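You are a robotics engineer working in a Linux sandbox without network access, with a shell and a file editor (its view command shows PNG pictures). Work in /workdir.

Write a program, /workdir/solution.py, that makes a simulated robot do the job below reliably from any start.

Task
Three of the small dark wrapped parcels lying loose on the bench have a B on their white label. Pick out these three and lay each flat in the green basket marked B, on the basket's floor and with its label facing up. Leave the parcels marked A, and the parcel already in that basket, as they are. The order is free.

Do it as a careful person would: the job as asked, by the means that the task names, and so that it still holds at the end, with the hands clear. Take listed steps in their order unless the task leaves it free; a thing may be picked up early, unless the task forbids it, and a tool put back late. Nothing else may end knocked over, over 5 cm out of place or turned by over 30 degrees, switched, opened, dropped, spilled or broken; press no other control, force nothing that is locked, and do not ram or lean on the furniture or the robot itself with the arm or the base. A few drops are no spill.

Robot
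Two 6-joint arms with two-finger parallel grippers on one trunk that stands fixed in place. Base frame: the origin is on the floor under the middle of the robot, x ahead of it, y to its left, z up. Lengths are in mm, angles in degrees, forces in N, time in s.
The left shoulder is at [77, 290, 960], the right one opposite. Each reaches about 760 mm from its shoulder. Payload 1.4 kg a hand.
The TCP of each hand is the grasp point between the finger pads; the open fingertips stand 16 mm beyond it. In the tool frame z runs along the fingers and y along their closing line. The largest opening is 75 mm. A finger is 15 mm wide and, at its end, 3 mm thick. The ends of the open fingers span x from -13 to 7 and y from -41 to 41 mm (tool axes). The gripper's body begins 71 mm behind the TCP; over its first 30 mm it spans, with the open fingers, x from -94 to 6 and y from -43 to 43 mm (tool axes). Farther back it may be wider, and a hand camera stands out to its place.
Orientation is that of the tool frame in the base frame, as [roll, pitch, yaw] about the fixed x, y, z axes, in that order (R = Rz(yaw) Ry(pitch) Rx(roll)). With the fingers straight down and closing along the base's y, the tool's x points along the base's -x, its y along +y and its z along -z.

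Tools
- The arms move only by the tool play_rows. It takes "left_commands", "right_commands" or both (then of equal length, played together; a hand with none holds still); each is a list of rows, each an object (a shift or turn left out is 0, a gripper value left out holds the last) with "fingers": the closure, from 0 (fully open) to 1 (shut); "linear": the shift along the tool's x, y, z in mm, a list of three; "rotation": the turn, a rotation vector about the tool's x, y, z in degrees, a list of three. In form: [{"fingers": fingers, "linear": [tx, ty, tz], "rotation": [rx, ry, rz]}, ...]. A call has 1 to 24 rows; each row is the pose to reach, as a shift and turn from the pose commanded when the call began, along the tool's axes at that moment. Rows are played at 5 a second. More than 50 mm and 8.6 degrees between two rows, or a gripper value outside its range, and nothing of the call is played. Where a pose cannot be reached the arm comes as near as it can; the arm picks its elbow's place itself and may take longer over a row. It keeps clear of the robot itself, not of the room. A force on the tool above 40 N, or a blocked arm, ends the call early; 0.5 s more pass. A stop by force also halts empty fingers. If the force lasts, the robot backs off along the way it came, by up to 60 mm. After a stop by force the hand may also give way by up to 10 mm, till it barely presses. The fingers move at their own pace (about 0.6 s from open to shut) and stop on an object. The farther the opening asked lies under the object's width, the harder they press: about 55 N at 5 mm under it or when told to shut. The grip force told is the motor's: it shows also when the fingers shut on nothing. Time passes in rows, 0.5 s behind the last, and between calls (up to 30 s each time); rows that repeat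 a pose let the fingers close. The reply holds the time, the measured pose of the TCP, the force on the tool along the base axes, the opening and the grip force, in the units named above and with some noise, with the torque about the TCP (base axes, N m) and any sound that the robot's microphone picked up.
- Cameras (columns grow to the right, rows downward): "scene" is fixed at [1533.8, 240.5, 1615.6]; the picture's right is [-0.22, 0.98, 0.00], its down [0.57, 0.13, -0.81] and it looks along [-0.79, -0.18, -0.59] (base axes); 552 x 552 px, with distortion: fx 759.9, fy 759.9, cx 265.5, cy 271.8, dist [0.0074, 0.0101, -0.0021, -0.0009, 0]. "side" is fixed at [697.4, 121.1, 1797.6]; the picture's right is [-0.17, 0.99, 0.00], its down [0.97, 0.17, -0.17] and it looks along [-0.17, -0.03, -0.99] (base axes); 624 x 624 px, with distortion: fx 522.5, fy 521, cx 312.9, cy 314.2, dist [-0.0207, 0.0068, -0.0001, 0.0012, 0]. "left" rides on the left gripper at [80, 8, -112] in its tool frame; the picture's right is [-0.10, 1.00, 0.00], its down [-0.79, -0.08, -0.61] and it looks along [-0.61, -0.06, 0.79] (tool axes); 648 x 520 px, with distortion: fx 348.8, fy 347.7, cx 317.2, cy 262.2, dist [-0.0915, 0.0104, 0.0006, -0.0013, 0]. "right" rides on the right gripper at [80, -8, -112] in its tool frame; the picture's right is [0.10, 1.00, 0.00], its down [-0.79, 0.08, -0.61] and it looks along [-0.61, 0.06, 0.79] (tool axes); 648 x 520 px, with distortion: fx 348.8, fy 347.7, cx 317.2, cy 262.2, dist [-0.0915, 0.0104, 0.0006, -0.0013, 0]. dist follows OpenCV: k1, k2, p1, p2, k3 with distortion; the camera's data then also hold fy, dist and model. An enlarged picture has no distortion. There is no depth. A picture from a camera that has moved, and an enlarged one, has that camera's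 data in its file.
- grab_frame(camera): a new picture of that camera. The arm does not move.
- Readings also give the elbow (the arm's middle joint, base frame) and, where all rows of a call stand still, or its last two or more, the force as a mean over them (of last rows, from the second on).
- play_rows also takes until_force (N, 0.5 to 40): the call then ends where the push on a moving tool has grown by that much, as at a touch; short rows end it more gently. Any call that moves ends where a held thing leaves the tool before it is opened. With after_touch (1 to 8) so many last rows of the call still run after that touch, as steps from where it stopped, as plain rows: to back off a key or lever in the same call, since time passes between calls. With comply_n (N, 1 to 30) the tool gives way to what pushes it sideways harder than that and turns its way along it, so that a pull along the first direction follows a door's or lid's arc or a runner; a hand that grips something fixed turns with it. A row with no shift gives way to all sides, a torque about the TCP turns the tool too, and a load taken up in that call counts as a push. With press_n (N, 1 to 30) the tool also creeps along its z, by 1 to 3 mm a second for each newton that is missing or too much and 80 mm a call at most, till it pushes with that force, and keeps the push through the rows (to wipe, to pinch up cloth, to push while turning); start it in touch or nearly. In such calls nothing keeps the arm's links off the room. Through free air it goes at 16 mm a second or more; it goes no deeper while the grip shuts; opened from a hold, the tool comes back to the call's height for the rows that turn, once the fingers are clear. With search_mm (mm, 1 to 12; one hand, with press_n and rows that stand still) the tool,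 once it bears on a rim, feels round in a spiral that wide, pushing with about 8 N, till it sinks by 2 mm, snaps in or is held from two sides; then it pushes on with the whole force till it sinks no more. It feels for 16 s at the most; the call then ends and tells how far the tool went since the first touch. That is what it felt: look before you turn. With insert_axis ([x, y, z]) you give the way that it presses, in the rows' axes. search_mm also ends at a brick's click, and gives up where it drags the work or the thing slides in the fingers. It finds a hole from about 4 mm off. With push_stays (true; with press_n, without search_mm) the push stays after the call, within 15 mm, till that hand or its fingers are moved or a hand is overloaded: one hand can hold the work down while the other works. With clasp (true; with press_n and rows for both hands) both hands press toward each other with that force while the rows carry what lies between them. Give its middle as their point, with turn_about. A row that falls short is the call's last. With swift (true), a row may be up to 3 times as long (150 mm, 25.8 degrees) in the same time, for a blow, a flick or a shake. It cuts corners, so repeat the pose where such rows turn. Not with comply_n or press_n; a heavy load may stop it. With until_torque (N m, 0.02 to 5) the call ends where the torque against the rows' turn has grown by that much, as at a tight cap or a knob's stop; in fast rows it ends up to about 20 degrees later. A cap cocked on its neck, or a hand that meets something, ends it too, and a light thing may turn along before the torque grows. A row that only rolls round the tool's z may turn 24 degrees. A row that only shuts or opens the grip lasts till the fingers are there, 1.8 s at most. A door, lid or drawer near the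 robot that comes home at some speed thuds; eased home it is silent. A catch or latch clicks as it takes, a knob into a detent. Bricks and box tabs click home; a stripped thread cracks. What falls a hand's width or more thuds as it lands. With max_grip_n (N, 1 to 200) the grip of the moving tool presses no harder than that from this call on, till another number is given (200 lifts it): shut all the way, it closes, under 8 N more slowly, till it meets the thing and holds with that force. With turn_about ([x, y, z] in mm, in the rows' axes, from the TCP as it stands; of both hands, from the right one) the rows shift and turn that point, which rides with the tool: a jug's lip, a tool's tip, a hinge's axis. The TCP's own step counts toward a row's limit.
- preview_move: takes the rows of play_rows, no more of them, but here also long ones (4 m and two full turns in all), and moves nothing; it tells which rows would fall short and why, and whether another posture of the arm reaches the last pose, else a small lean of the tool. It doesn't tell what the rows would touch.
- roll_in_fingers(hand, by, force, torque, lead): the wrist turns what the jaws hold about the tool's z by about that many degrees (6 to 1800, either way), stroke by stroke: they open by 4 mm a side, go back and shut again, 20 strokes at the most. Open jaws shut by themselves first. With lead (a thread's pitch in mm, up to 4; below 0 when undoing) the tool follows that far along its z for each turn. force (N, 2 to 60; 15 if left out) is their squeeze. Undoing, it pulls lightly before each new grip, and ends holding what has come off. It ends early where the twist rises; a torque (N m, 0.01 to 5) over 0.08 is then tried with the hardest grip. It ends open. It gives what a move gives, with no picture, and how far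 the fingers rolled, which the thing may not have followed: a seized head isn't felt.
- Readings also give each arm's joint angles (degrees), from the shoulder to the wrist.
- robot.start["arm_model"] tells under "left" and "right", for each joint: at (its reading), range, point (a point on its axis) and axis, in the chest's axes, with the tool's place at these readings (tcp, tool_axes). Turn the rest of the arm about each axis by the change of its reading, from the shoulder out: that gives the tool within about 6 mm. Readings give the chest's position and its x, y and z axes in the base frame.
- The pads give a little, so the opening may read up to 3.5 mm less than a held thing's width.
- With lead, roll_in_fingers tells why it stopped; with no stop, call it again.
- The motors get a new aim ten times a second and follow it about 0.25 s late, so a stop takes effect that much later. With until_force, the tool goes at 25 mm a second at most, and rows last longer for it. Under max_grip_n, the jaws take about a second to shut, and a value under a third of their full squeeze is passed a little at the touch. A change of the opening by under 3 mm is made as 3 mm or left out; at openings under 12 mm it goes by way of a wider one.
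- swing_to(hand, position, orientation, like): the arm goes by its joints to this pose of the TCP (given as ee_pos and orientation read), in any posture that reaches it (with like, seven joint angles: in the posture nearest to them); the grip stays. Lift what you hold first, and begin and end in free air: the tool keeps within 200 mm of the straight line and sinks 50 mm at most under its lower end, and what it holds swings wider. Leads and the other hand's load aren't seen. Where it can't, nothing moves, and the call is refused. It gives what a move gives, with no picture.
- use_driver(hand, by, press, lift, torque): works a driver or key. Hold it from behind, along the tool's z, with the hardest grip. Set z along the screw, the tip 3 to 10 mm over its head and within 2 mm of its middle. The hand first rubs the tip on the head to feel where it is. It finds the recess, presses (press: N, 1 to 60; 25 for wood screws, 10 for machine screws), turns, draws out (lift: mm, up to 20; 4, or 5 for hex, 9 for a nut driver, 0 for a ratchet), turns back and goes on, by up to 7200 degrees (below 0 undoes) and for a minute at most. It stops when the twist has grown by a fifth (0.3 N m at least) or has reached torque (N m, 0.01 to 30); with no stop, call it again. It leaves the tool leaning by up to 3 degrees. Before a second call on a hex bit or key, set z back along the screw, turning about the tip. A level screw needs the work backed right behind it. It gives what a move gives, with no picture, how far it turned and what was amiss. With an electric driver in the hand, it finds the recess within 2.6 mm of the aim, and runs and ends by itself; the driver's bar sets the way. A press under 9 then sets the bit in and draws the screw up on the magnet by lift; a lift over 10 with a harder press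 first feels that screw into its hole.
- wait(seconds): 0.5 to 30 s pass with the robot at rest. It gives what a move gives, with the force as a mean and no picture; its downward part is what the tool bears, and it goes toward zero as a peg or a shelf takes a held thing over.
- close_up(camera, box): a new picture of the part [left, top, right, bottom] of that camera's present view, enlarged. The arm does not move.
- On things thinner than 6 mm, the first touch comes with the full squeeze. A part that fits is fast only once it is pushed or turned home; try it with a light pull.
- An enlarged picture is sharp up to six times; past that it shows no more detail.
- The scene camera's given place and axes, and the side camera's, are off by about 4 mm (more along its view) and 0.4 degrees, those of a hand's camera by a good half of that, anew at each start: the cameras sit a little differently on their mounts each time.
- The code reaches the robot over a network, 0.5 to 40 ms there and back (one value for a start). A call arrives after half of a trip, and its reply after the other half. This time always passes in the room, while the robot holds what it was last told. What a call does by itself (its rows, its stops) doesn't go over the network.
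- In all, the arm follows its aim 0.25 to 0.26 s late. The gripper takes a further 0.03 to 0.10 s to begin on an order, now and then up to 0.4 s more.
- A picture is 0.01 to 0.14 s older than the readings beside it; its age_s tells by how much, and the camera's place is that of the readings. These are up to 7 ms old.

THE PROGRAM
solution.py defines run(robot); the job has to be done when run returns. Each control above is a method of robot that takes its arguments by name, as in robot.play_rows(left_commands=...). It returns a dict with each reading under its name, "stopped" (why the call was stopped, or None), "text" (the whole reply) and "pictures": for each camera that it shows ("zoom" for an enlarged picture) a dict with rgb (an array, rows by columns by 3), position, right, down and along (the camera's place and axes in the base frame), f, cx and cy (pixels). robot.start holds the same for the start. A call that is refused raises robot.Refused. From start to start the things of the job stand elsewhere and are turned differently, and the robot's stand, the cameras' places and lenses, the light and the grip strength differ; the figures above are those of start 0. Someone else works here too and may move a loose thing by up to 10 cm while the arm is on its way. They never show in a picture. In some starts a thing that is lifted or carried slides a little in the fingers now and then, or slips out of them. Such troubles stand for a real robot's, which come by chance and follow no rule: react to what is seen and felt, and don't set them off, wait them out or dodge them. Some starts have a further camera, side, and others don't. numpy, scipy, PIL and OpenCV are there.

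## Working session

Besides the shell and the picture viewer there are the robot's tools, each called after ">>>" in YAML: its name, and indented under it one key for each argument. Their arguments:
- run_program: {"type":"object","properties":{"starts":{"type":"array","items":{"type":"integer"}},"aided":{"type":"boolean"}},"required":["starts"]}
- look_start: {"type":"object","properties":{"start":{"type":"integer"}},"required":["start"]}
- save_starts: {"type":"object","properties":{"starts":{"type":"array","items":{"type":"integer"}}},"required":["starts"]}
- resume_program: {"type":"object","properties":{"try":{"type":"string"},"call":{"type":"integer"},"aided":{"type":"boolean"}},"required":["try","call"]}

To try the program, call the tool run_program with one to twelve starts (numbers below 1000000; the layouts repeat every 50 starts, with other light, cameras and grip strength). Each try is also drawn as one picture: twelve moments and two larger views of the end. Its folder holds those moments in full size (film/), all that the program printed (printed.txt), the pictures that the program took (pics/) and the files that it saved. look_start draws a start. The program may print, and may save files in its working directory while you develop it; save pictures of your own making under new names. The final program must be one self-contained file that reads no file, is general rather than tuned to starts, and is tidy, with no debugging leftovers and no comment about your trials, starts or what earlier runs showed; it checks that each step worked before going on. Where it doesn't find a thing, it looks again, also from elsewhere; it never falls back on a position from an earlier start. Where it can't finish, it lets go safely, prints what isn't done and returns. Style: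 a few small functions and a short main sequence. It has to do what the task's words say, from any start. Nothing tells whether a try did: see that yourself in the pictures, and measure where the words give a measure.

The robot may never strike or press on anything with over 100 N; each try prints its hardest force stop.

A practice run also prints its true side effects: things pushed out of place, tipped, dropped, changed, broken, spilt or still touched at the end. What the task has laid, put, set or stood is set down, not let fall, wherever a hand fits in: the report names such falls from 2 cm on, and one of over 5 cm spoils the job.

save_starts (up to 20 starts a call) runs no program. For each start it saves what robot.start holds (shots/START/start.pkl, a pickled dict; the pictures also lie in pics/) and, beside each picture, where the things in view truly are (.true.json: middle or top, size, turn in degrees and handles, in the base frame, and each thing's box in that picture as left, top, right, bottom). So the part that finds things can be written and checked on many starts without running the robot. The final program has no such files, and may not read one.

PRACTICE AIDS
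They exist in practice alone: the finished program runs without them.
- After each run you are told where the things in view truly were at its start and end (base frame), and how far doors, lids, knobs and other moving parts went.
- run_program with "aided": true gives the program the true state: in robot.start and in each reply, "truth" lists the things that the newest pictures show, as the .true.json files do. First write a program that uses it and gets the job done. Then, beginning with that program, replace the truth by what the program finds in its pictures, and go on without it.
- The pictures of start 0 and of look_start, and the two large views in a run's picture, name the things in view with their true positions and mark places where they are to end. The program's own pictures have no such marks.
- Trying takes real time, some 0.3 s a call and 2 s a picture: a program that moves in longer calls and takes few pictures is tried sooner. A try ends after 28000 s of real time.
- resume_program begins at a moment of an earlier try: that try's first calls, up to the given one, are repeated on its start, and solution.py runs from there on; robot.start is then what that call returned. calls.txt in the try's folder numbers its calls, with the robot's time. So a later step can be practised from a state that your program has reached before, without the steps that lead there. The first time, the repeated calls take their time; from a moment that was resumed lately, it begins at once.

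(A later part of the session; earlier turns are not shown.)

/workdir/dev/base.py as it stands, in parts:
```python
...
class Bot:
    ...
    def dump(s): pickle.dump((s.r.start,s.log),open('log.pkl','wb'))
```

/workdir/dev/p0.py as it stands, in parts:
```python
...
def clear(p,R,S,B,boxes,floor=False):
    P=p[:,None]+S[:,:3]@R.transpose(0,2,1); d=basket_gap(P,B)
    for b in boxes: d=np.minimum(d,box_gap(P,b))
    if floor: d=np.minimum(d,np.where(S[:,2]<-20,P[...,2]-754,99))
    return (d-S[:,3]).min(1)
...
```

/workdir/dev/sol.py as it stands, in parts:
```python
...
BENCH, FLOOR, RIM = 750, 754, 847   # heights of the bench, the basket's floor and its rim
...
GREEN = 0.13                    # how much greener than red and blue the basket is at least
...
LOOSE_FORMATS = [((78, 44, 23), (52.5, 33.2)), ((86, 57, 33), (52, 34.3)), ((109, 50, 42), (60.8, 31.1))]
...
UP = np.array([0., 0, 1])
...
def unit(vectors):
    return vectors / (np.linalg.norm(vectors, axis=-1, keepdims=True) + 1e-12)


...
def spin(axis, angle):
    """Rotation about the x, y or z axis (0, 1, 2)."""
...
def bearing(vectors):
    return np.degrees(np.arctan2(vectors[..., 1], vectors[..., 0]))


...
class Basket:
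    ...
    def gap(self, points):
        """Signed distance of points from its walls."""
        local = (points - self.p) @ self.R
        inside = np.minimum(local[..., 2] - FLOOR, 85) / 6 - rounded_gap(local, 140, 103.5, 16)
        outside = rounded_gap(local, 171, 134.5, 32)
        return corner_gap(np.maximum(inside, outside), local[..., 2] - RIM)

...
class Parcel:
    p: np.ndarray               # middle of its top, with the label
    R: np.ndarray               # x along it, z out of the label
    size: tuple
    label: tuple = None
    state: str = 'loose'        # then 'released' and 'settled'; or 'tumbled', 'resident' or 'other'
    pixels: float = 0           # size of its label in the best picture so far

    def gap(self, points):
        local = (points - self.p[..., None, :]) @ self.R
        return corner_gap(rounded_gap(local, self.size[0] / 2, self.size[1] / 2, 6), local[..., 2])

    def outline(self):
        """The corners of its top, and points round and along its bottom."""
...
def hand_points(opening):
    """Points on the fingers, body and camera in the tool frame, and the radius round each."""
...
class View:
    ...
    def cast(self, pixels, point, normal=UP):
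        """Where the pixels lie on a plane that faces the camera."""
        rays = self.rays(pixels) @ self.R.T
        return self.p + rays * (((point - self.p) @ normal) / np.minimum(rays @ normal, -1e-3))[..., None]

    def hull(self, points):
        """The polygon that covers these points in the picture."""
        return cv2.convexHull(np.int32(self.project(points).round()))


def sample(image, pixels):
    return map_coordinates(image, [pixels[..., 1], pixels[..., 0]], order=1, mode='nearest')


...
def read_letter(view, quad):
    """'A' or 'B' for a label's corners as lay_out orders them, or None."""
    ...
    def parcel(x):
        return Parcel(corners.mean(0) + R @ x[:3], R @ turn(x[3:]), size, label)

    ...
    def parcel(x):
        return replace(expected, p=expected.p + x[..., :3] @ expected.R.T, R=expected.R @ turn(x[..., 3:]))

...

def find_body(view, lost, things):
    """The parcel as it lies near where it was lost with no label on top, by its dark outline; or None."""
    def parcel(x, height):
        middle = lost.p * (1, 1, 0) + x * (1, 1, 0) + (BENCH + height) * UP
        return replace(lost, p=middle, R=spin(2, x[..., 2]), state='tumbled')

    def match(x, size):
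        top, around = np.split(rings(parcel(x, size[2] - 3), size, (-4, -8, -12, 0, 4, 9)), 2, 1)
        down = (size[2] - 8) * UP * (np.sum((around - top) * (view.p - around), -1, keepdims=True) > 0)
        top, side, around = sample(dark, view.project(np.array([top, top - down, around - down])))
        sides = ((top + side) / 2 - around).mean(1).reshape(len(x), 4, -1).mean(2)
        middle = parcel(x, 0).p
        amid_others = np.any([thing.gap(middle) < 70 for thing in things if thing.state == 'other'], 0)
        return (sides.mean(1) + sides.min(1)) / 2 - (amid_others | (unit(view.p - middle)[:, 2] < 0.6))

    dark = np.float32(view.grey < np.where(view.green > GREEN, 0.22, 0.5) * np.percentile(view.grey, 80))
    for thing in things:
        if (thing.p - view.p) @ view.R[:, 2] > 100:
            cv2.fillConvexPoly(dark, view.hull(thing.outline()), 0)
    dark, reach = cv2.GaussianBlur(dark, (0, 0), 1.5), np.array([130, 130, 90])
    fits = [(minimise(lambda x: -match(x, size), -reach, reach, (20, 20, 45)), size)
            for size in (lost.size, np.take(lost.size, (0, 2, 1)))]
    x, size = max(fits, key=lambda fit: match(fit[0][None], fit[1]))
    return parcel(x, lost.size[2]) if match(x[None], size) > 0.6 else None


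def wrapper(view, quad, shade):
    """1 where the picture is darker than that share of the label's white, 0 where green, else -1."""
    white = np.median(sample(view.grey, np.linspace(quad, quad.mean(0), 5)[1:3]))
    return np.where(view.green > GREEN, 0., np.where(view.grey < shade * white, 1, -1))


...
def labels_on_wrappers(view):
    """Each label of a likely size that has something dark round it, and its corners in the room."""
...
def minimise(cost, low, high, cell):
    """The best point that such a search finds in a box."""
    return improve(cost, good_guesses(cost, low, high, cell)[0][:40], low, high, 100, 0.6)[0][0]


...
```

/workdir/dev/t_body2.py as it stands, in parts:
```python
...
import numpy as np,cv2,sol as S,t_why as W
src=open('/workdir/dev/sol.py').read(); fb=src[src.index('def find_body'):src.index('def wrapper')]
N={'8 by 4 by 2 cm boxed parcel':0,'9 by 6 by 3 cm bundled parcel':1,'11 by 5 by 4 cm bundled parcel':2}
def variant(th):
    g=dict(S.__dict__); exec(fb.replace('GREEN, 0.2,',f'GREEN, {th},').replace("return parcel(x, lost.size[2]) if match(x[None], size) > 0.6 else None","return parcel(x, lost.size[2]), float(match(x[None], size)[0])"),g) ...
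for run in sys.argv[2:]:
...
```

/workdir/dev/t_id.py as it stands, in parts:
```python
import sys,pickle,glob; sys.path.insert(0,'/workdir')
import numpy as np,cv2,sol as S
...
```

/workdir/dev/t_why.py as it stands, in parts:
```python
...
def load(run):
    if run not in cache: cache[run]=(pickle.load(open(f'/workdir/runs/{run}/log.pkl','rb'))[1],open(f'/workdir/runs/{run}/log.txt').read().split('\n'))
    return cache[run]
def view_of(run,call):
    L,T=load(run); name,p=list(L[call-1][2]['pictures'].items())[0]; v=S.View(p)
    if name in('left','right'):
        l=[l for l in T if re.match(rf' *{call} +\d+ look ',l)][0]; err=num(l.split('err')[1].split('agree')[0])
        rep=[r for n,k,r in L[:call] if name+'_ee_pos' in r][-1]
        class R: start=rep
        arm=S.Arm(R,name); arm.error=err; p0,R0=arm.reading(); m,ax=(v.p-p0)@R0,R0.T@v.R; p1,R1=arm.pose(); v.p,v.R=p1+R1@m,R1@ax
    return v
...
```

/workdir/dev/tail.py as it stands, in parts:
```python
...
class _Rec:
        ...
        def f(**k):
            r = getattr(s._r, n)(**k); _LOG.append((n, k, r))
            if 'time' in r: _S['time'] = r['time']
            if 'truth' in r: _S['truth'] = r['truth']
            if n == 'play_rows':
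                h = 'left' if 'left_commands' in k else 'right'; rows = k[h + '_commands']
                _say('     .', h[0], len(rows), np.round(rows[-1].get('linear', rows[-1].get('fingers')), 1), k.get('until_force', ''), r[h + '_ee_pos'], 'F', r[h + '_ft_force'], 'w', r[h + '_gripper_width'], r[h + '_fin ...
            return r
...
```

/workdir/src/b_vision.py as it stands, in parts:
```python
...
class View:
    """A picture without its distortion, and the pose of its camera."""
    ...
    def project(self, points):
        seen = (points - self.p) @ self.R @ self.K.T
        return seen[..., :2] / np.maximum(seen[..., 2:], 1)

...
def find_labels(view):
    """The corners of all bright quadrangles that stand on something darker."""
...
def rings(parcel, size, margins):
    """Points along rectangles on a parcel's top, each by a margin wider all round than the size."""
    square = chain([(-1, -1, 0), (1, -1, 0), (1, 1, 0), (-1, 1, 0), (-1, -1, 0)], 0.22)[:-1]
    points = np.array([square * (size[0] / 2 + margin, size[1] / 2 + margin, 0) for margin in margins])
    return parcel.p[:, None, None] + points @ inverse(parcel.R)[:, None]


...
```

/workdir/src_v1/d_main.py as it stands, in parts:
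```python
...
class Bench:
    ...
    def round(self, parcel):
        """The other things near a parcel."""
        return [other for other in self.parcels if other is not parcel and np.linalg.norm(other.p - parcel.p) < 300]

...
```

```bash
cd /workdir/dev && cat > t_body3.py <<'E'
import sys,re; sys.path.insert(0,'/workdir')
import numpy as np,cv2,sol as S,t_why as W
src=open('/workdir/dev/sol.py').read(); fb=src[src.index('def find_body'):src.index('def wrapper')]
g=dict(S.__dict__); exec(fb.replace("thing.state == 'other'","thing.state == 'A'").replace("return parcel(x, lost.size[2]) if match(x[None], size) > 0.6 else None","return parcel(x, lost.size[2]), float(match(x[None], size)[0])"),g); f=g['find_body']
run='020_start115'
P=lambda p,y,k,**kw:S.Parcel(np.array(p,float),S.spin(2,y),*S.LOOSE_FORMATS[k],**kw)
things=[S.Parcel(np.array([672,66,801.]),S.spin(2,89),(131,71,48),state='resident'),P([523.7,-12,794],177,2),P([430,266,775],64,0)]
for c in (240,242,244,246,248):
    v=W.view_of(run,c)
    for quad,co in S.labels_on_wrappers(v): print(c,co.mean(0),S.read_letter(v,quad),S.bearing(co[1]-co[0]),np.linalg.norm(co-np.roll(co,1,0),axis=1))
for ctr in ([],[S.Parcel(np.array([697,436,797.]),S.spin(2,90),(100,70,47),state='other')],[S.Parcel(np.array([697,436,797.]),S.spin(2,0),(100,70,47),state='other')]):
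  for c,pt in ((240,(590,345)),(242,(520,345)),(244,(660,345)),(248,(672,306))):
    p,m=f(W.view_of(run,c),P([*pt,780],0,1),things+ctr); print(len(ctr),c,p.p,S.bearing(p.R[:,0]),round(m,2))
E
OMP_NUM_THREADS=1 python t_body3.py; grep -n 'counter' ../runs/020_start115/printed.txt | head -2; python - <<'E'
import pickle
S,L=pickle.load(open('/workdir/runs/020_start115/log.pkl','rb'))
for t in L[247][2]['truth']: print(t['name'],t.get('centre'),t.get('size'),t.get('yaw'))
E
```

```text
240 [691.3  47.9 785. ] B 84.98419606430346 [39.4 74.  40.2 66.7]
242 [696.8  48.5 785. ] B 85.87118259204802 [41.4 73.9 39.6 67.4]
242 [427.3 269.6 785. ] B 63.439057094711025 [31.8 52.4 31.5 49. ]
246 [427.1 268.7 785. ] B 63.52721254510616 [31.6 52.8 31.4 49. ]
246 [697.1  48.4 785. ] B 84.94221136587319 [40.6 73.3 40.8 67.8]
0 240 [670.9 372.4 783. ] 43.23351596635166 0.54
0 242 [645.2 361.3 783. ] 40.009235270892226 0.51
0 244 [671.5 373.2 783. ] 41.79622184414202 0.64
0 248 [671.1 368.7 783. ] 48.21784069434953 0.54
1 240 [642.8 356.2 783. ] 21.983741558160858 0.54
1 242 [637.5 356.7 783. ] 19.989627964449024 0.54
1 244 [645.5 359.8 783. ] 11.963800351093157 0.55
1 248 [648.8 354.1 783. ] 19.4643962891861 0.43
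1 240 [648.7 359.2 783. ] 38.926343397161055 0.58
1 242 [645.2 360.6 783. ] 38.30116505223024 0.58
1 244 [672.5 369.2 783. ] 28.484488055830997 0.58
1 248 [652.1 359.8 783. ] 25.541373882671163 0.46
8 by 4 by 2 cm boxed parcel [430.0, 263.0, 762.0] [78.0, 44.0, 23.0] -116.0
basket [590.0, 30.0, 800.0] [269.0, 342.0, 100.0] -90.0
9 by 6 by 3 cm bundled parcel [673.0, 363.0, 767.0] [86.0, 57.0, 33.0] -138.0
11 by 5 by 4 cm bundled parcel [521.0, -19.0, 775.0] [109.0, 50.0, 42.0] 177.0
parcel counter add key [749.0, 424.0, 781.0] None None
parcel counter clear key [749.0, 464.0, 781.0] None None
parcel counter [765.0, 440.0, 765.0] [85.0, 75.0, 30.0] -90.0
13 by 7 by 5 cm bundled parcel [675.0, 66.0, 778.0] [131.0, 71.0, 48.0] -90.0
label printer print key [752.0, 600.0, 833.0] None None
unsealed soft mailer [520.0, 618.0, 765.0] [151.0, 95.0, 30.0] -90.0
label printer [817.0, 640.0, 791.0] [124.0, 226.0, 82.0] -90.0
```

```bash
cd /workdir/dev && cat > t_body4.py <<'E'
import sys,re; sys.path.insert(0,'/workdir')
import numpy as np,cv2,sol as S,t_why as W
run='020_start115'; ims=[]
for c,(x,y,yaw) in ((240,(673,363,42)),(244,(673,363,42)),(248,(673,363,42)),(119,(643,191,40)),(117,(643,191,40)),(180,(561,318,38))):
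    v=W.view_of(run,c)
    dark = np.float32(v.grey < np.where(v.green > S.GREEN, 0.22, 0.5) * np.percentile(v.grey, 80))
    im=np.dstack([v.grey,v.grey,v.grey]); im[...,0]=np.maximum(im[...,0],160*dark); im=np.uint8(im)
    p=S.Parcel(np.array([[x+1,y+6,780.]]),S.spin(2,np.array([yaw])),(86,57,33))
    for m,col in ((-4,(0,255,0)),(4,(0,255,255))):
        r=S.rings(p,(86,57),(m,))[0,0]
        for q in v.project(r): cv2.circle(im,tuple(np.int32(q)),1,col,-1)
    u=np.int32(v.project(p.p[0])); im=np.pad(im,((120,120),(120,120),(0,0)))[u[1]:u[1]+240,u[0]:u[0]+240]
    ims.append(cv2.resize(im,None,fx=1.7,fy=1.7))
cv2.imwrite('v1.png',np.vstack([np.hstack(ims[:3]),np.hstack(ims[3:])]))
E
OMP_NUM_THREADS=1 python t_body4.py
```

```text
(no output)
```

View /workdir/dev/v1.png

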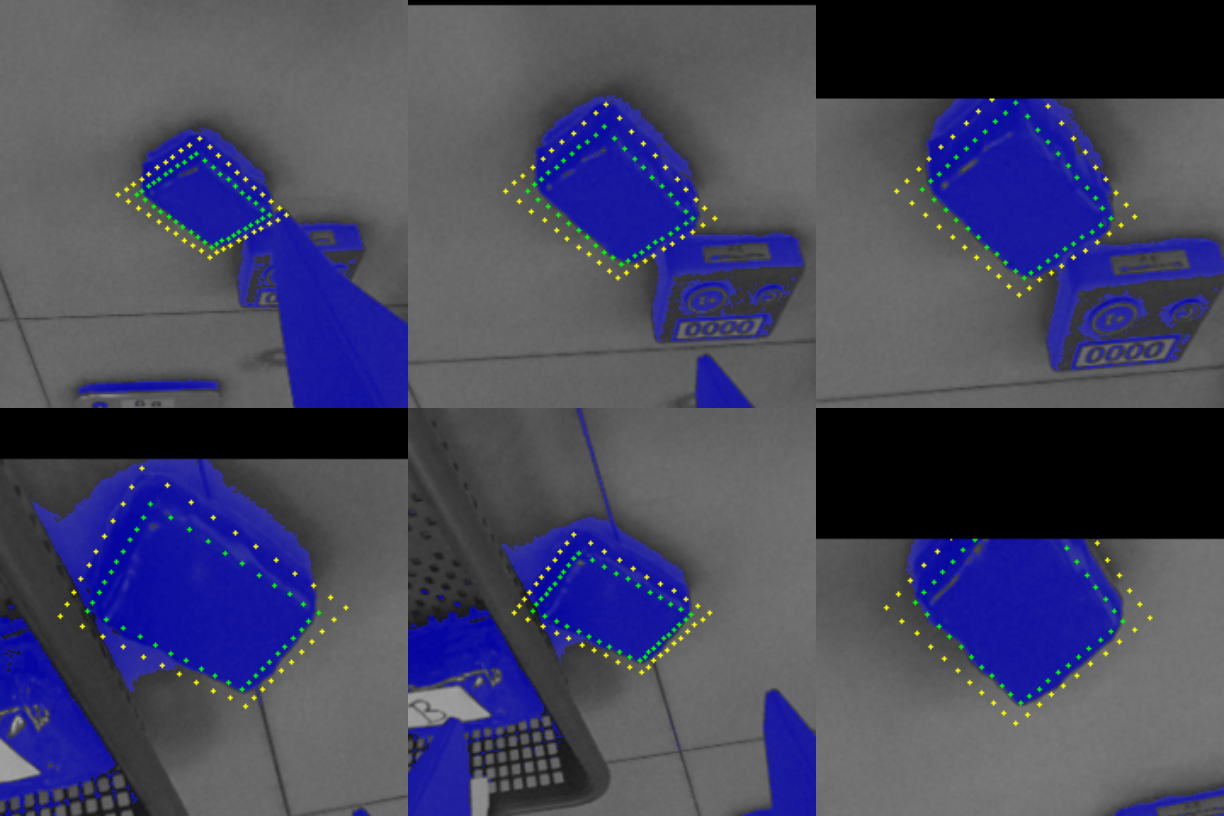

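```bash
cd /workdir/dev && cat t_body.py; ls ../runs | sed 's/_start.*//' | uniq -c; ls set | wc -l; cat t_set.py | head -40
```

```text
# t_body.py run:call:size:x:y ... silhouettes in logged hand pictures
import sys,re,time; sys.path.insert(0,'/workdir/dev')
import numpy as np,cv2,sol as S
from pv import pic,cache
from t_look import looks
def view_of(run,c):
    for cc,side,prev,err,a,B in looks(run):
        if cc==c: break
    p=pic(run,c)
    class R:
        start=[r for n,k,r in cache[run][:c-1] if n=='play_rows'][-1]
        def grab_frame(camera): return {'pictures':{camera:p}}
    arm=S.Arm(R,side); arm.error=err; arm.cov=np.eye(9)*.5
    return arm.look(S.Basket(np.r_[B,0],np.eye(3))),p
if __name__=='__main__':
  mm=S.minimise; X=[]; ims=[]
  def m(cost,*a):
      x=mm(cost,*a); X.append(x); print('   ',x,'%.2f'%-cost(x[None])[0]); return x
  S.minimise=m
  for a in sys.argv[1:]:
    run,c,sz,x,y=a.split(':'); v,p=view_of(run,int(c)); size,label=S.LOOSE_FORMATS[int(sz)]
    t=time.time(); print(a); f=S.find_body(v,S.Parcel(np.array([float(x),float(y),800]),np.eye(3),size,label),[])
    print(f and (f.p,S.bearing(f.R[:,0])),'%.1fs'%(time.time()-t))
    im=(255*(cv2.undistort(p['rgb'],v.K,np.array(p['dist'],float))/255.)**.7).astype(np.uint8)[...,::-1].copy()
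    for x,sz3 in zip(X[-2:],np.array(size)[[(0,1,2),(0,2,1)],]):
        P=S.Parcel(np.array([float(a.split(':')[3])+x[0],float(y)+x[1],750+sz3[2]]),S.spin(2,x[2]),sz3)
        cv2.polylines(im,[cv2.convexHull(np.int32(v.project(P.outline())))],True,(0,0,255) if sz3[1]>sz3[2] else (255,255,0),1)
    cv2.putText(im,a,(4,14),0,.5,(0,255,255)); ims.append(cv2.resize(im,(486,390),interpolation=cv2.INTER_AREA))
  while len(ims)%3: ims.append(0*ims[0])
  cv2.imwrite('/workdir/dev/v1.png',np.vstack([np.hstack(ims[i:i+3]) for i in range(0,len(ims),3)]))
      1 003
      4 004
      1 005
      1 006
      1 007
      3 008
     10 009
      3 010
      3 011
      4 012
      1 013
     12 014
     12 015
      8 016
      1 017
      1 018
     12 019
     12 020
44
# t_set.py runs... : every label-like quad of the pictures that were read, with the truth -> set_<run>.pkl
import sys,pickle,re,os; sys.path.insert(0,'/workdir')
import numpy as np,cv2,sol as S,t_why as W
N={'8 by 4 by 2 cm boxed parcel':0,'9 by 6 by 3 cm bundled parcel':1,'11 by 5 by 4 cm bundled parcel':2,'13 by 7 by 5 cm bundled parcel':3}; H=(23,33,42,48)
os.makedirs('set',exist_ok=True)
for run in sys.argv[1:]:
    run=os.path.basename(run); W.cache.clear(); L,T=W.load(run); out=[]
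    for c in sorted({int(l.split()[0]) for l in T if re.match(r' *\d+ +\d+ note ',l)}):
        v=W.view_of(run,c); name=list(L[c-1][2]['pictures'])[0]; tr=L[c-1][2].get('truth',[])
        if name=='zoom': name=L[c-1][1]['camera']
        quads=[]
        for q in S.find_labels(v):
            q,co=S.lay_out(v,q,785*S.UP); sides=np.linalg.norm(co-np.roll(co,1,0),axis=1)
            if sides.min()>12 and sides.max()<110: quads.append(q)
        out.append(dict(run=run,call=c,cam=name,view=v,quads=quads,truth=tr))
        v.grey=v.grey.astype(np.uint8); v.green=v.green.astype(np.float16)
    pickle.dump(out,open(f'set/{run}.pkl','wb')); print(run,len(out),end='; ',flush=True)
```

```bash
cd /workdir/dev && cat > t_bset.py <<'E'
# dataset for find_body: real tumbled parcels, and label-up ones with the label painted over
import sys,pickle,re,glob,os; sys.path.insert(0,'/workdir')
import numpy as np,cv2,sol as S,t_why as W
N={'8 by 4 by 2 cm boxed parcel':0,'9 by 6 by 3 cm bundled parcel':1,'11 by 5 by 4 cm bundled parcel':2}
rng=np.random.default_rng(0); out=[]
for run in sorted(glob.glob('../runs/0[012]*')):
    run=os.path.basename(run)
    if run<'009' or not os.path.exists(f'../runs/{run}/log.pkl'): continue
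    W.cache.clear(); L,T=W.load(run)
    try: B=[W.num(l.split('B[')[1].split(']')[0]) for l in T if ' survey B' in l][0]
    except IndexError: continue
    calls=sorted({int(l.split()[0]) for l in T if re.match(r' *\d+ +\d+ (note|find_body) ',l)}); known={}; real=[]; syn=[]; Bt=None
    for i,(n,k,r) in enumerate(L):
        for t in r.get('truth',[]):
            if t['name']=='basket' and t['centre'][0]<700: Bt=np.array(t['centre'][:2])
        for t in r.get('truth',[]):
            if t['name'] in N and Bt is not None and t['centre'][0]<Bt[0]+135: known[N[t['name']]]=t
        if i+1 not in calls or n!='grab_frame' or k['camera'] not in('left','right') or Bt is None: continue
        try: v=W.view_of(run,i+1)
        except Exception as e: continue
        off=np.r_[B-Bt,0]
        mk=lambda k,t:S.Parcel(np.array([*t['centre'][:2],t['foot_top_z'][1]])+off,S.spin(2,t['yaw']),*S.LOOSE_FORMATS[k])
        for kk,t in known.items():
            p=mk(kk,t); px=v.project(p.outline())
            if not any(t is x for x in r.get('truth',[])) or p.p[2]>815 or p.p[2]<760 or S.unit(v.p-p.p)[2]<0.62: continue
            u=v.project(p.p)
            if not(30<u[0]<618 and 15<u[1]<300): continue
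            things=[mk(j,s) for j,s in known.items() if j!=kk]+[S.Parcel(np.r_[B+(85,36),802],S.spin(2,90),(131,71,48),state='resident')]
            g=v.grey.copy()
            if t['tilt']<20:
                qs=[q for q in S.find_labels(v) if np.linalg.norm(q.mean(0)-u)<25]
                if not qs or rng.random()>0.3: continue
                m=np.zeros(g.shape,np.uint8); cv2.fillConvexPoly(m,np.int32(qs[0].round()),1); m=cv2.dilate(m,np.ones((7,7),np.uint8))
                ring=cv2.dilate(m,np.ones((7,7),np.uint8))>m
                g[m>0]=np.percentile(g[ring],40)
            w=S.View.__new__(S.View); w.__dict__=dict(v.__dict__,grey=np.uint8(g),green=np.float16(v.green))
            (syn if t['tilt']<20 else real).append(dict(run=run,call=i+1,view=w,lost=p,things=things,B=B,tilt=t['tilt'],k=kk))
    out+=[real[i] for i in rng.permutation(len(real))[:9]]+[syn[i] for i in rng.permutation(len(syn))[:3]]
    print(run,len(real),len(syn),end='; ',flush=True)
pickle.dump(out,open('bset.pkl','wb')); print(len(out),sum(d['tilt']>=20 for d in out))
E
OMP_NUM_THREADS=1 timeout 550 python t_bset.py 2>&1 | tail -c 1800
```

```text
009_start0 0 3; 009_start10 0 3; 009_start11 0 4; 009_start12 0 3; 009_start3 0 6; 009_start4 0 1; 009_start5 1 5; 009_start6 0 3; 009_start8 0 2; 009_start9 0 5; 010_start13 0 1; 010_start14 0 0; 010_start15 0 1; 011_start13 0 1; 011_start14 3 3; 011_start15 20 14; 012_start15 3 3; 012_start16 0 2; 012_start17 3 3; 012_start18 3 1; 013_start16 11 4; 014_start13 0 14; 014_start14 0 3; 014_start15 0 3; 014_start16 0 2; 014_start17 0 5; 014_start18 0 2; 014_start19 0 2; 014_start20 0 2; 014_start21 0 1; 014_start22 0 2; 014_start23 0 2; 014_start24 0 6; 015_start13 0 0; 015_start22 0 0; 015_start25 0 1; 015_start26 0 3; 015_start27 0 1; 015_start28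 0 4; 015_start29 0 4; 015_start5 0 2; 015_start52 0 2; 015_start54 0 2; 015_start61 0 5; 015_start66 0 2; 016_start50 5 5; 016_start51 14 15; 016_start53 3 9; 016_start56 0 4; 016_start57 8 7; 016_start58 10 17; 016_start59 62 24; 016_start60 5 5; 019_start100 0 0; 019_start101 0 4; 019_start102 0 3; 019_start103 0 8; 019_start104 0 1; 019_start105 0 2; 019_start106 0 1; 019_start107 0 3; 019_start108 0 6; 019_start109 0 2; 019_start110 0 2; 019_start111 0 1; 020_start112 0 6; 020_start113 0 2; 020_start114 0 2; 020_start115 17 12; 020_start116 0 2; 020_start117 0 2; 020_start118 0 2; 020_start119 0 3; 020_start120 0 1; 020_start121 0 3; 020_start122 0 1; 020_start158 0 4; 261 88
```

```bash
cd /workdir/dev && cat > t_body5.py <<'E'
import sys,pickle,time; sys.path.insert(0,'/workdir')
import numpy as np,cv2,sol as S
from sol import *
def fb(view, lost, things, lo=0.5, hi=0.5, glo=0.22, ghi=0.22, wmin=0.5, out=(0,4,9), drop=8, excl=70, rel=0):
    def parcel(x, height):
        middle = lost.p * (1, 1, 0) + x * (1, 1, 0) + (BENCH + height) * UP
        return replace(lost, p=middle, R=spin(2, x[..., 2]), state='tumbled')
    def match(x, size):
        top, around = np.split(rings(parcel(x, size[2] - 3), size, (-4, -8, -12, *out)), 2, 1)
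        down = (size[2] - drop) * UP * (np.sum((around - top) * (view.p - around), -1, keepdims=True) > 0)
        top, side, around = sample(dark, view.project(np.array([top, top - down, around - down])))
        sides = ((top + side) / 2 - around).mean(1).reshape(len(x), 4, -1).mean(2)
        middle = parcel(x, 0).p
        amid_others = np.any([thing.gap(middle) < excl for thing in things if thing.state == 'A'], 0)
        return (1-wmin)*sides.mean(1) + wmin*sides.min(1) - (amid_others | (unit(view.p - middle)[:, 2] < 0.6))
    g=view.grey/np.percentile(view.grey, 80); G=view.green > GREEN
    l,h=np.where(G,glo,lo),np.where(G,ghi,hi)+1e-4
    dark = np.float32(np.clip((h-g)/(h-l),0,1))
    for thing in things:
        if (thing.p - view.p) @ view.R[:, 2] > 100 and thing.state!='other':
            cv2.fillConvexPoly(dark, view.hull(thing.outline()), 0)
    dark, reach = cv2.GaussianBlur(dark, (0, 0), 1.5), np.array([130, 130, 90])
    fits = [(minimise(lambda x: -match(x, size), -reach, reach, (20, 20, 45)), size)
            for size in (lost.size, np.take(lost.size, (0, 2, 1)))]
    x, size = max(fits, key=lambda fit: match(fit[0][None], fit[1]))
    return parcel(x, lost.size[2]), float(match(x[None], size)[0])
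D=pickle.load(open('bset.pkl','rb'))
def ev(**kw):
    rng=np.random.default_rng(1); R=[]
    for d in D:
        v=d['view']; v.grey=np.float32(v.grey); v.green=np.float32(v.green); B=d['B']
        A=[Parcel(np.r_[B+o,797.],spin(2,y),(100,70,47),state='A') for o,y in (((176,-357),40),((94,-431),-62),((232,-221),-56),((162,-572),0))]
        t=d['lost']; p,m=fb(v,replace(t,p=t.p+np.r_[rng.uniform(-60,60,2),0]),d['things']+A,**kw)
        e=np.linalg.norm((p.p-t.p)[:2]); a=abs((bearing(p.R[:,0])-bearing(t.R[:,0])+90)%180-90)
        c=v.cast(np.array([324.,170]),780*UP)+np.r_[rng.uniform(-120,120,2),0]
        q,n=fb(v,Parcel(c,np.eye(3),*LOOSE_FORMATS[rng.integers(3)]),d['things']+A+[t],**kw)
        inside=abs(t.p[0]-B[0])<119 and abs(t.p[1]-B[1])<155
        R.append((m,e,a,n,inside,d['tilt']>=20,*(q.p[:2]-B)))
    return np.array(R)
if __name__=='__main__':
  for a in sys.argv[1:]:
    t0=time.time(); R=ev(**eval(f'dict({a})')); pickle.dump(R,open('b5_'+a.replace(' ','')+'.pkl','wb'))
    s=a+': '
    for name,sel in (('bench',R[:,4]==0),('basket',R[:,4]==1)):
        r=R[sel]; good=(r[:,1]<12)&(r[:,2]<12)
        s+=f"\n   {name} n={len(r)} good={good.sum()} err med {np.median(r[:,1]):.1f} yaw {np.median(r[:,2]):.1f} m pct5/10/25/50 {np.percentile(r[good,0],(5,10,25,50)).round(2)} bad-m top {np.sort(r[~good,0])[::-1][:6].round(2)}"
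    print(s,'\n   neg top',np.sort(R[:,3])[::-1][:10].round(2),f'{time.time()-t0:.0f}s',flush=True)
E
export OMP_NUM_THREADS=1; (timeout 570 python t_body5.py "" > o1.txt 2>&1 &) ; timeout 570 python t_body5.py "lo=.33,hi=.5,glo=.18,ghi=.26" > o2.txt 2>&1; sleep 5; cat o1.txt o2.txt
```

```text
: 
   bench n=201 good=181 err med 6.5 yaw 2.0 m pct5/10/25/50 [0.61 0.64 0.7  0.74] bad-m top [0.86 0.77 0.76 0.75 0.69 0.63]
   basket n=60 good=36 err med 5.0 yaw 5.0 m pct5/10/25/50 [0.46 0.51 0.68 0.76] bad-m top [0.63 0.63 0.62 0.62 0.61 0.6 ] 
   neg top [0.68 0.66 0.66 0.66 0.64 0.61 0.61 0.61 0.6  0.6 ] 436s
lo=.33,hi=.5,glo=.18,ghi=.26: 
   bench n=201 good=174 err med 6.1 yaw 1.9 m pct5/10/25/50 [0.53 0.58 0.71 0.78] bad-m top [0.76 0.61 0.61 0.59 0.58 0.57]
   basket n=60 good=40 err med 5.0 yaw 4.7 m pct5/10/25/50 [0.42 0.5  0.61 0.73] bad-m top [0.63 0.61 0.61 0.6  0.6  0.58] 
   neg top [0.6  0.6  0.6  0.57 0.56 0.55 0.54 0.54 0.53 0.52] 434s
```

```bash
cd /workdir/dev && cat > t_body6.py <<'E'
import sys,pickle; sys.path.insert(0,'/workdir')
import numpy as np,cv2,sol as S
D=pickle.load(open('bset.pkl','rb')); R=pickle.load(open(sys.argv[1],'rb')); ims=[]
def crop(d,p,txt):
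    v=d['view']; u=np.int32(v.project(p)).clip(0,(647,519)); g=np.uint8(255*(v.grey/255.)**.7); im=np.dstack([g,g,g]); im[...,1]=np.clip(g+60*(v.green>.13),0,255)
    im=np.pad(im,((100,100),(100,100),(0,0)))[u[1]:u[1]+200,u[0]:u[0]+200].copy(); cv2.circle(im,(100,100),2,(0,0,255),-1)
    cv2.putText(im,txt,(2,12),0,.4,(0,255,255)); cv2.putText(im,d['run'][:3]+d['run'][9:]+':%d'%d['call'],(2,194),0,.4,(0,255,255)); return im
for i in np.argsort(-R[:,3])[:14]: ims.append(crop(D[i],np.r_[R[i,6:8]+D[i]['B'],780],'neg %.2f'%R[i,3]))
bad=[i for i in np.argsort(R[:,0]) if R[i,4]==0 and (R[i,0]<.6 or R[i,1]>12 or R[i,2]>12)]
for i in bad[::max(1,len(bad)//21)][:21]: ims.append(crop(D[i],D[i]['lost'].p,'m%.2f e%.0f a%.0f'%tuple(R[i,:3])))
ims+=[0*ims[0]]*(-len(ims)%7); cv2.imwrite('v1.png',np.vstack([np.hstack(ims[i:i+7]) for i in range(0,len(ims),7)])); print(len(bad))
E
python t_body6.py b5_.pkl
```

```text
29
```

View /workdir/dev/v1.png

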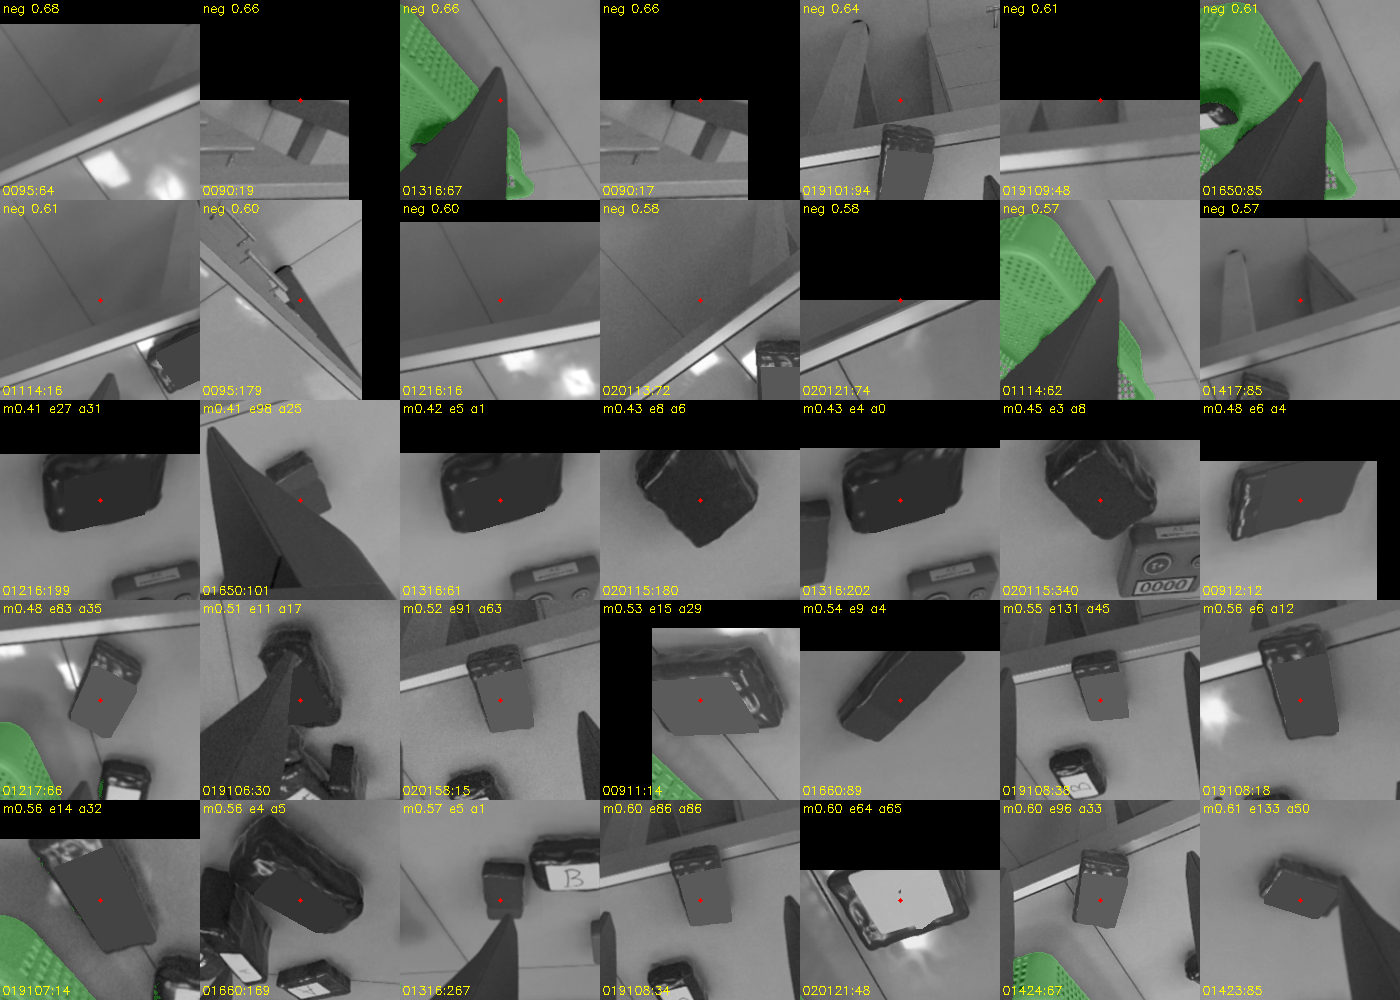

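```bash
cd /workdir/dev && cat > t_body7.py <<'E'
import sys,pickle,time,re; sys.path.insert(0,'/workdir')
import numpy as np,cv2,sol as S
from sol import *
def fb(view, lost, things, edge_x, scale=0.5, wmin=0.33, inn=(-4,-7), out=(0,3), drop=8, excl=70, gw=0., darkw=1., th=.55):
    def parcel(x, height):
        middle = lost.p * (1, 1, 0) + x * (1, 1, 0) + (BENCH + height) * UP
        return replace(lost, p=middle, R=spin(2, x[..., 2]), state='tumbled')
    def match(x, size):
        top, around = np.split(rings(parcel(x, size[2] - 3), size, (*inn, *out)), 2, 1)
        down = (size[2] - drop) * UP * (np.sum((around - top) * (view.p - around), -1, keepdims=True) > 0)
        px = view.project(np.array([top, top - down, around - down]))
        top, side, around = map_coordinates(b, [px[..., 1], px[..., 0]], order=0, cval=np.nan)
        sides = np.nan_to_num(np.tanh((around - side) / scale) - darkw*(top > np.log(th))).mean(1).reshape(len(x), 4, -1).mean(2)
        middle = parcel(x, 0).p
        amid_others = np.any([thing.gap(middle) < excl for thing in things if thing.state == 'A'], 0)
        return (1-wmin)*sides.mean(1) + wmin*sides.min(1) - (amid_others | (unit(view.p - middle)[:, 2] < 0.6) | (middle[:,0]<edge_x))
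    b=np.log((cv2.GaussianBlur(view.grey,(0,0),1)+5)/np.percentile(view.grey, 80))+gw*np.clip(view.green/.25,0,1)
    hid=np.zeros(b.shape,np.uint8)
    for pts in [t.outline() for t in things if (t.p - view.p) @ view.R[:, 2] > 100]+view.hand:
        cv2.fillConvexPoly(hid, view.hull(pts), 1)
    b[cv2.dilate(hid,np.ones((9,9),np.uint8))>0]=np.nan
    reach = np.array([130, 130, 90])
    fits = [(minimise(lambda x: -match(x, size), -reach, reach, (20, 20, 45)), size)
            for size in (lost.size, np.take(lost.size, (0, 2, 1)))]
    x, size = max(fits, key=lambda fit: match(fit[0][None], fit[1]))
    return parcel(x, lost.size[2]), float(match(x[None], size)[0])
D=pickle.load(open('bset.pkl','rb')); T={}
for d in D:
    if d['run'] not in T: T[d['run']]=open(f"../runs/{d['run']}/log.txt").read()
    s=1 if re.search(rf"\n *{d['call']} +\d+ look left",T[d['run']]) else -1; v=d['view']
    ax=np.array([(-.1*s,1,0),(-.79,-.08*s,-.61),(-.61,-.06*s,.79)]).T; R=v.R@np.linalg.inv(ax); p=v.p-R@(80,8*s,-112)
    v.hand=np.split(p+hand_points(75)[0][:-6]@R.T,2)
def ev(**kw):
    rng=np.random.default_rng(1); R=[]
    for d in D:
        v=d['view']; v.grey=np.float32(v.grey); v.green=np.float32(v.green); B=d['B']
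        A=[Parcel(np.r_[B+o,797.],spin(2,y),(100,70,47),state='A') for o,y in (((176,-357),40),((94,-431),-62),((232,-221),-56),((162,-572),0))]
        t=d['lost']; p,m=fb(v,replace(t,p=t.p+np.r_[rng.uniform(-60,60,2),0]),d['things']+A,B[0]-215,**kw)
        e=np.linalg.norm((p.p-t.p)[:2]); a=abs((bearing(p.R[:,0])-bearing(t.R[:,0])+90)%180-90)
        c=v.cast(np.array([324.,170]),780*UP)+np.r_[rng.uniform(-120,120,2),0]
        q,n=fb(v,Parcel(c,np.eye(3),*LOOSE_FORMATS[rng.integers(3)]),d['things']+A+[t],B[0]-215,**kw)
        inside=abs(t.p[0]-B[0])<119 and abs(t.p[1]-B[1])<155
        R.append((m,e,a,n,inside,d['tilt']>=20,*(q.p[:2]-B)))
    return np.array(R)
if __name__=='__main__':
  for a in sys.argv[1:]:
    t0=time.time(); R=ev(**eval(f'dict({a})')); pickle.dump(R,open('b7_'+a.replace(' ','')+'.pkl','wb'))
    s=a+': '
    for name,sel in (('bench',R[:,4]==0),('basket',R[:,4]==1)):
        r=R[sel]; good=(r[:,1]<12)&(r[:,2]<12)
        s+=f"\n   {name} n={len(r)} good={good.sum()} err med {np.median(r[:,1]):.1f} yaw {np.median(r[:,2]):.1f} m pct5/10/25/50 {np.percentile(r[good,0],(5,10,25,50)).round(2)} bad-m top {np.sort(r[~good,0])[::-1][:6].round(2)}"
    print(s,'\n   neg top',np.sort(R[:,3])[::-1][:10].round(2),f'{time.time()-t0:.0f}s',flush=True)
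E
export OMP_NUM_THREADS=1; (timeout 570 python t_body7.py "" > o1.txt 2>&1 &) ; timeout 570 python t_body7.py "gw=.5,darkw=.5" > o2.txt 2>&1; sleep 8; cat o1.txt o2.txt
```

```text
: 
   bench n=201 good=190 err med 5.4 yaw 1.8 m pct5/10/25/50 [0.46 0.54 0.63 0.71] bad-m top [0.67 0.6  0.51 0.41 0.33 0.3 ]
   basket n=60 good=42 err med 4.5 yaw 5.0 m pct5/10/25/50 [0.33 0.34 0.44 0.52] bad-m top [0.39 0.32 0.32 0.31 0.31 0.29] 
   neg top [0.67 0.65 0.4  0.4  0.39 0.36 0.35 0.34 0.34 0.34] 255s
gw=.5,darkw=.5: 
   bench n=201 good=192 err med 5.0 yaw 1.7 m pct5/10/25/50 [0.48 0.55 0.67 0.73] bad-m top [0.74 0.69 0.61 0.53 0.42 0.38]
   basket n=60 good=45 err med 3.5 yaw 5.0 m pct5/10/25/50 [0.34 0.41 0.46 0.56] bad-m top [0.41 0.32 0.32 0.28 0.28 0.28] 
   neg top [0.68 0.67 0.43 0.43 0.37 0.35 0.35 0.35 0.34 0.34] 255s
```

```bash
cd /workdir/dev && sed -i 's/R\[i,0\]<.6 or/R[i,0]<.45 or/; s/if R\[i,4\]==0 and/if (R[i,4]==0 or R[i,5]==1) and/' t_body6.py && python t_body6.py "b7_gw=.5,darkw=.5.pkl"
```

```text
31
```

View /workdir/dev/v1.png

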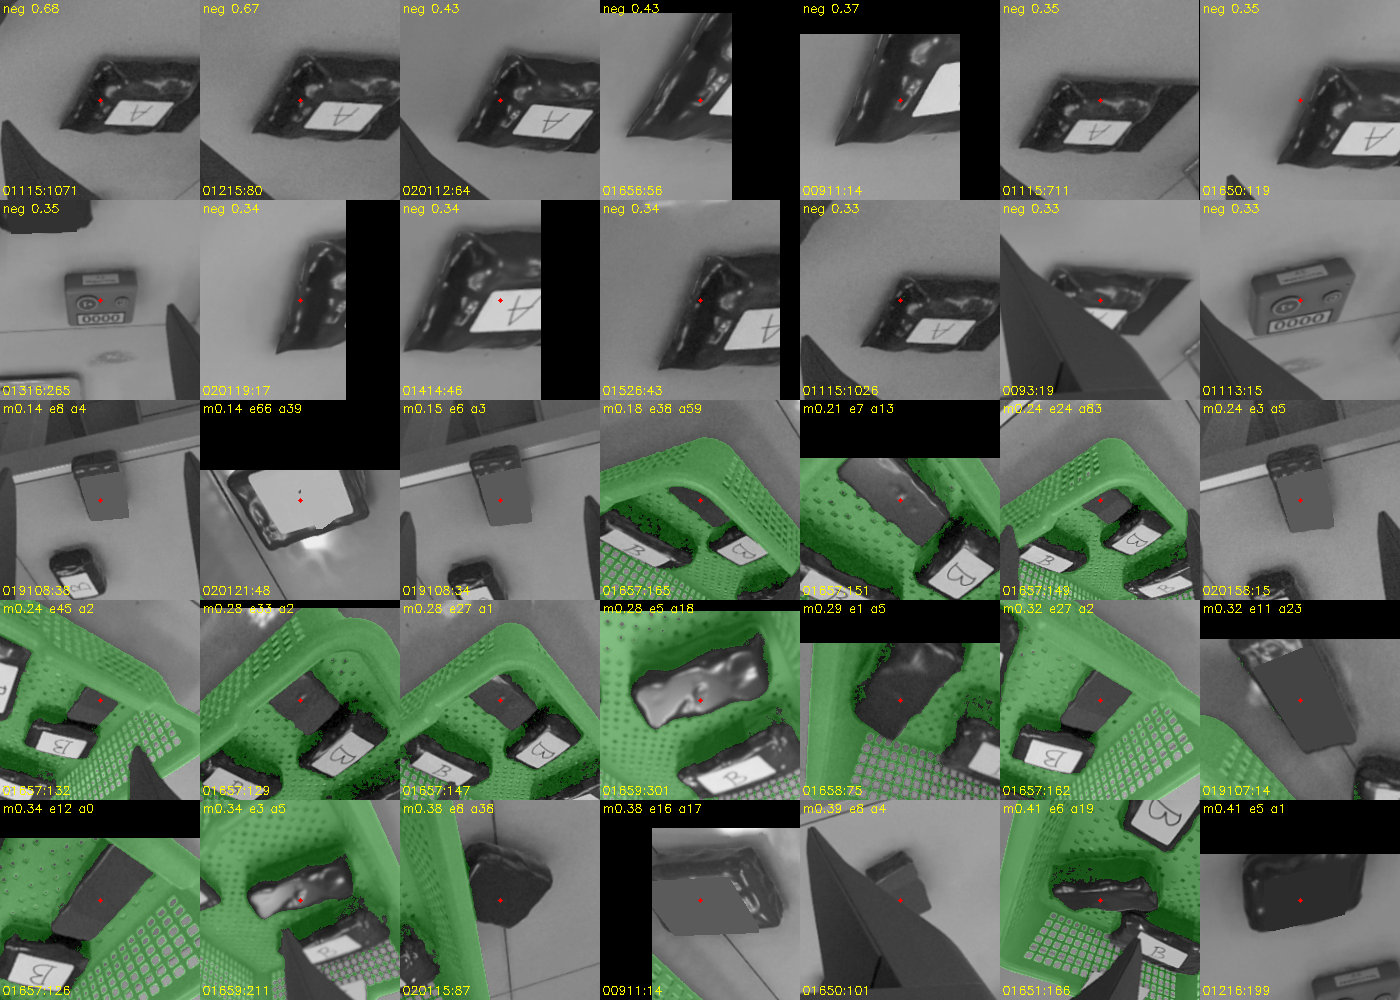

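```bash
cd /workdir/dev && sed -i 's/((162,-572),0))\]/((162,-572),0),((-50,600),90))]/' t_body7.py && export OMP_NUM_THREADS=1; (timeout 575 python t_body7.py "gw=1,darkw=.5" "gw=1,darkw=.5,th=.7,wmin=.2" > o1.txt 2>&1 &) ; timeout 575 python t_body7.py "gw=1,darkw=.3,inn=(-3,-6),out=(1,4),scale=.4" "gw=1.5,darkw=.5,drop=5,th=.65" > o2.txt 2>&1; sleep 3; cat o1.txt o2.txt
```

```text
gw=1,darkw=.5: 
   bench n=201 good=195 err med 5.2 yaw 1.5 m pct5/10/25/50 [0.46 0.55 0.67 0.73] bad-m top [0.74 0.69 0.43 0.4  0.4  0.14]
   basket n=60 good=46 err med 3.5 yaw 3.6 m pct5/10/25/50 [0.37 0.42 0.46 0.54] bad-m top [0.54 0.38 0.34 0.34 0.31 0.31] 
   neg top [0.36 0.32 0.25 0.25 0.22 0.22 0.22 0.21 0.21 0.2 ] 275s
gw=1,darkw=.5,th=.7,wmin=.2: 
   bench n=201 good=193 err med 5.2 yaw 1.4 m pct5/10/25/50 [0.55 0.61 0.7  0.77] bad-m top [0.72 0.68 0.67 0.54 0.47 0.47]
   basket n=60 good=48 err med 3.4 yaw 2.7 m pct5/10/25/50 [0.32 0.47 0.53 0.59] bad-m top [0.47 0.45 0.41 0.41 0.38 0.36] 
   neg top [0.7  0.55 0.46 0.45 0.43 0.39 0.39 0.38 0.37 0.36] 266s
gw=1,darkw=.3,inn=(-3,-6),out=(1,4),scale=.4: 
   bench n=201 good=195 err med 5.5 yaw 1.5 m pct5/10/25/50 [0.5  0.65 0.75 0.79] bad-m top [0.75 0.62 0.62 0.49 0.46 0.44]
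   basket n=60 good=45 err med 3.6 yaw 3.0 m pct5/10/25/50 [0.34 0.43 0.48 0.6 ] bad-m top [0.57 0.47 0.38 0.35 0.33 0.33] 
   neg top [0.59 0.57 0.34 0.34 0.34 0.33 0.32 0.32 0.28 0.27] 272s
gw=1.5,darkw=.5,drop=5,th=.65: 
   bench n=201 good=193 err med 4.8 yaw 1.8 m pct5/10/25/50 [0.53 0.63 0.7  0.75] bad-m top [0.71 0.65 0.64 0.48 0.43 0.42]
   basket n=60 good=48 err med 3.5 yaw 2.6 m pct5/10/25/50 [0.31 0.41 0.44 0.54] bad-m top [0.38 0.35 0.34 0.33 0.31 0.29] 
   neg top [0.68 0.54 0.41 0.39 0.38 0.33 0.32 0.32 0.31 0.28] 268s
```

```bash
cd /workdir/dev && cat > t_body8.py <<'E'
# false matches in and round the A pile, with only the A labels of the same view known
import sys; sys.path.insert(0,'/workdir')
from t_body7 import *
rng=np.random.default_rng(2); excl=float(sys.argv[1]); R=[]; idx=[]
for i,d in enumerate(D):
    v=d['view']; v.grey=np.float32(v.grey); v.green=np.float32(v.green); B=d['B']
    c=np.r_[B+(130,-350),780]; u=v.project(c)
    if not(20<u[0]<630 and 0<u[1]<330) or unit(v.p-c)[2]<.5: R.append([0]*8); continue
    A=[Parcel(co.mean(0)+12*UP,spin(2,bearing(co[1]-co[0])),(100,70,47),state='A') for q,co in labels_on_wrappers(v) if read_letter(v,q)=='A']
    q,n=fb(v,Parcel(c,np.eye(3),*LOOSE_FORMATS[2]),d['things']+A+[d['lost']],B[0]-215,gw=1,darkw=.5,excl=excl)
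    R.append((1,0,0,n,0,len(A),*(q.p[:2]-B)))
R=np.array(R); pickle.dump(R,open(f'b8_{sys.argv[1]}.pkl','wb')); r=R[R[:,0]==1]
np.set_printoptions(suppress=True,precision=2,linewidth=200); print(excl,len(r)); print(r[np.argsort(-r[:,3])[:10]][:,[3,5,6,7]].T)
E
export OMP_NUM_THREADS=1; (timeout 500 python t_body8.py 70 > o1.txt 2>&1 &) ; timeout 500 python t_body8.py 25 > o2.txt 2>&1; sleep 6; cat o1.txt o2.txt; python t_body6.py b8_25.pkl; python -c "
import cv2; i=cv2.imread('v1.png'); cv2.imwrite('v1.png',i[:400])"
```

```text
70.0 24
[[   0.33    0.28    0.27    0.26    0.26    0.23    0.22    0.21    0.19    0.18]
 [   0.      0.      0.      0.      1.      1.      2.      1.      2.      1.  ]
 [  86.15   62.11   80.05   73.93   73.87   74.43  102.18   48.64  155.1    74.77]
 [-391.   -425.54 -367.66 -363.34 -425.06 -433.16 -292.84 -394.57 -226.34 -346.91]]
25.0 24
[[   0.33    0.29    0.28    0.27    0.26    0.26    0.24    0.22    0.21    0.21]
 [   0.      1.      0.      0.      0.      1.      1.      1.      1.      1.  ]
 [  86.15   77.15   62.11   80.05   73.93   71.9    74.28   98.44  100.08   93.91]
 [-391.   -394.95 -425.54 -367.66 -363.34 -425.05 -433.31 -321.33 -318.49 -327.87]]
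237
```

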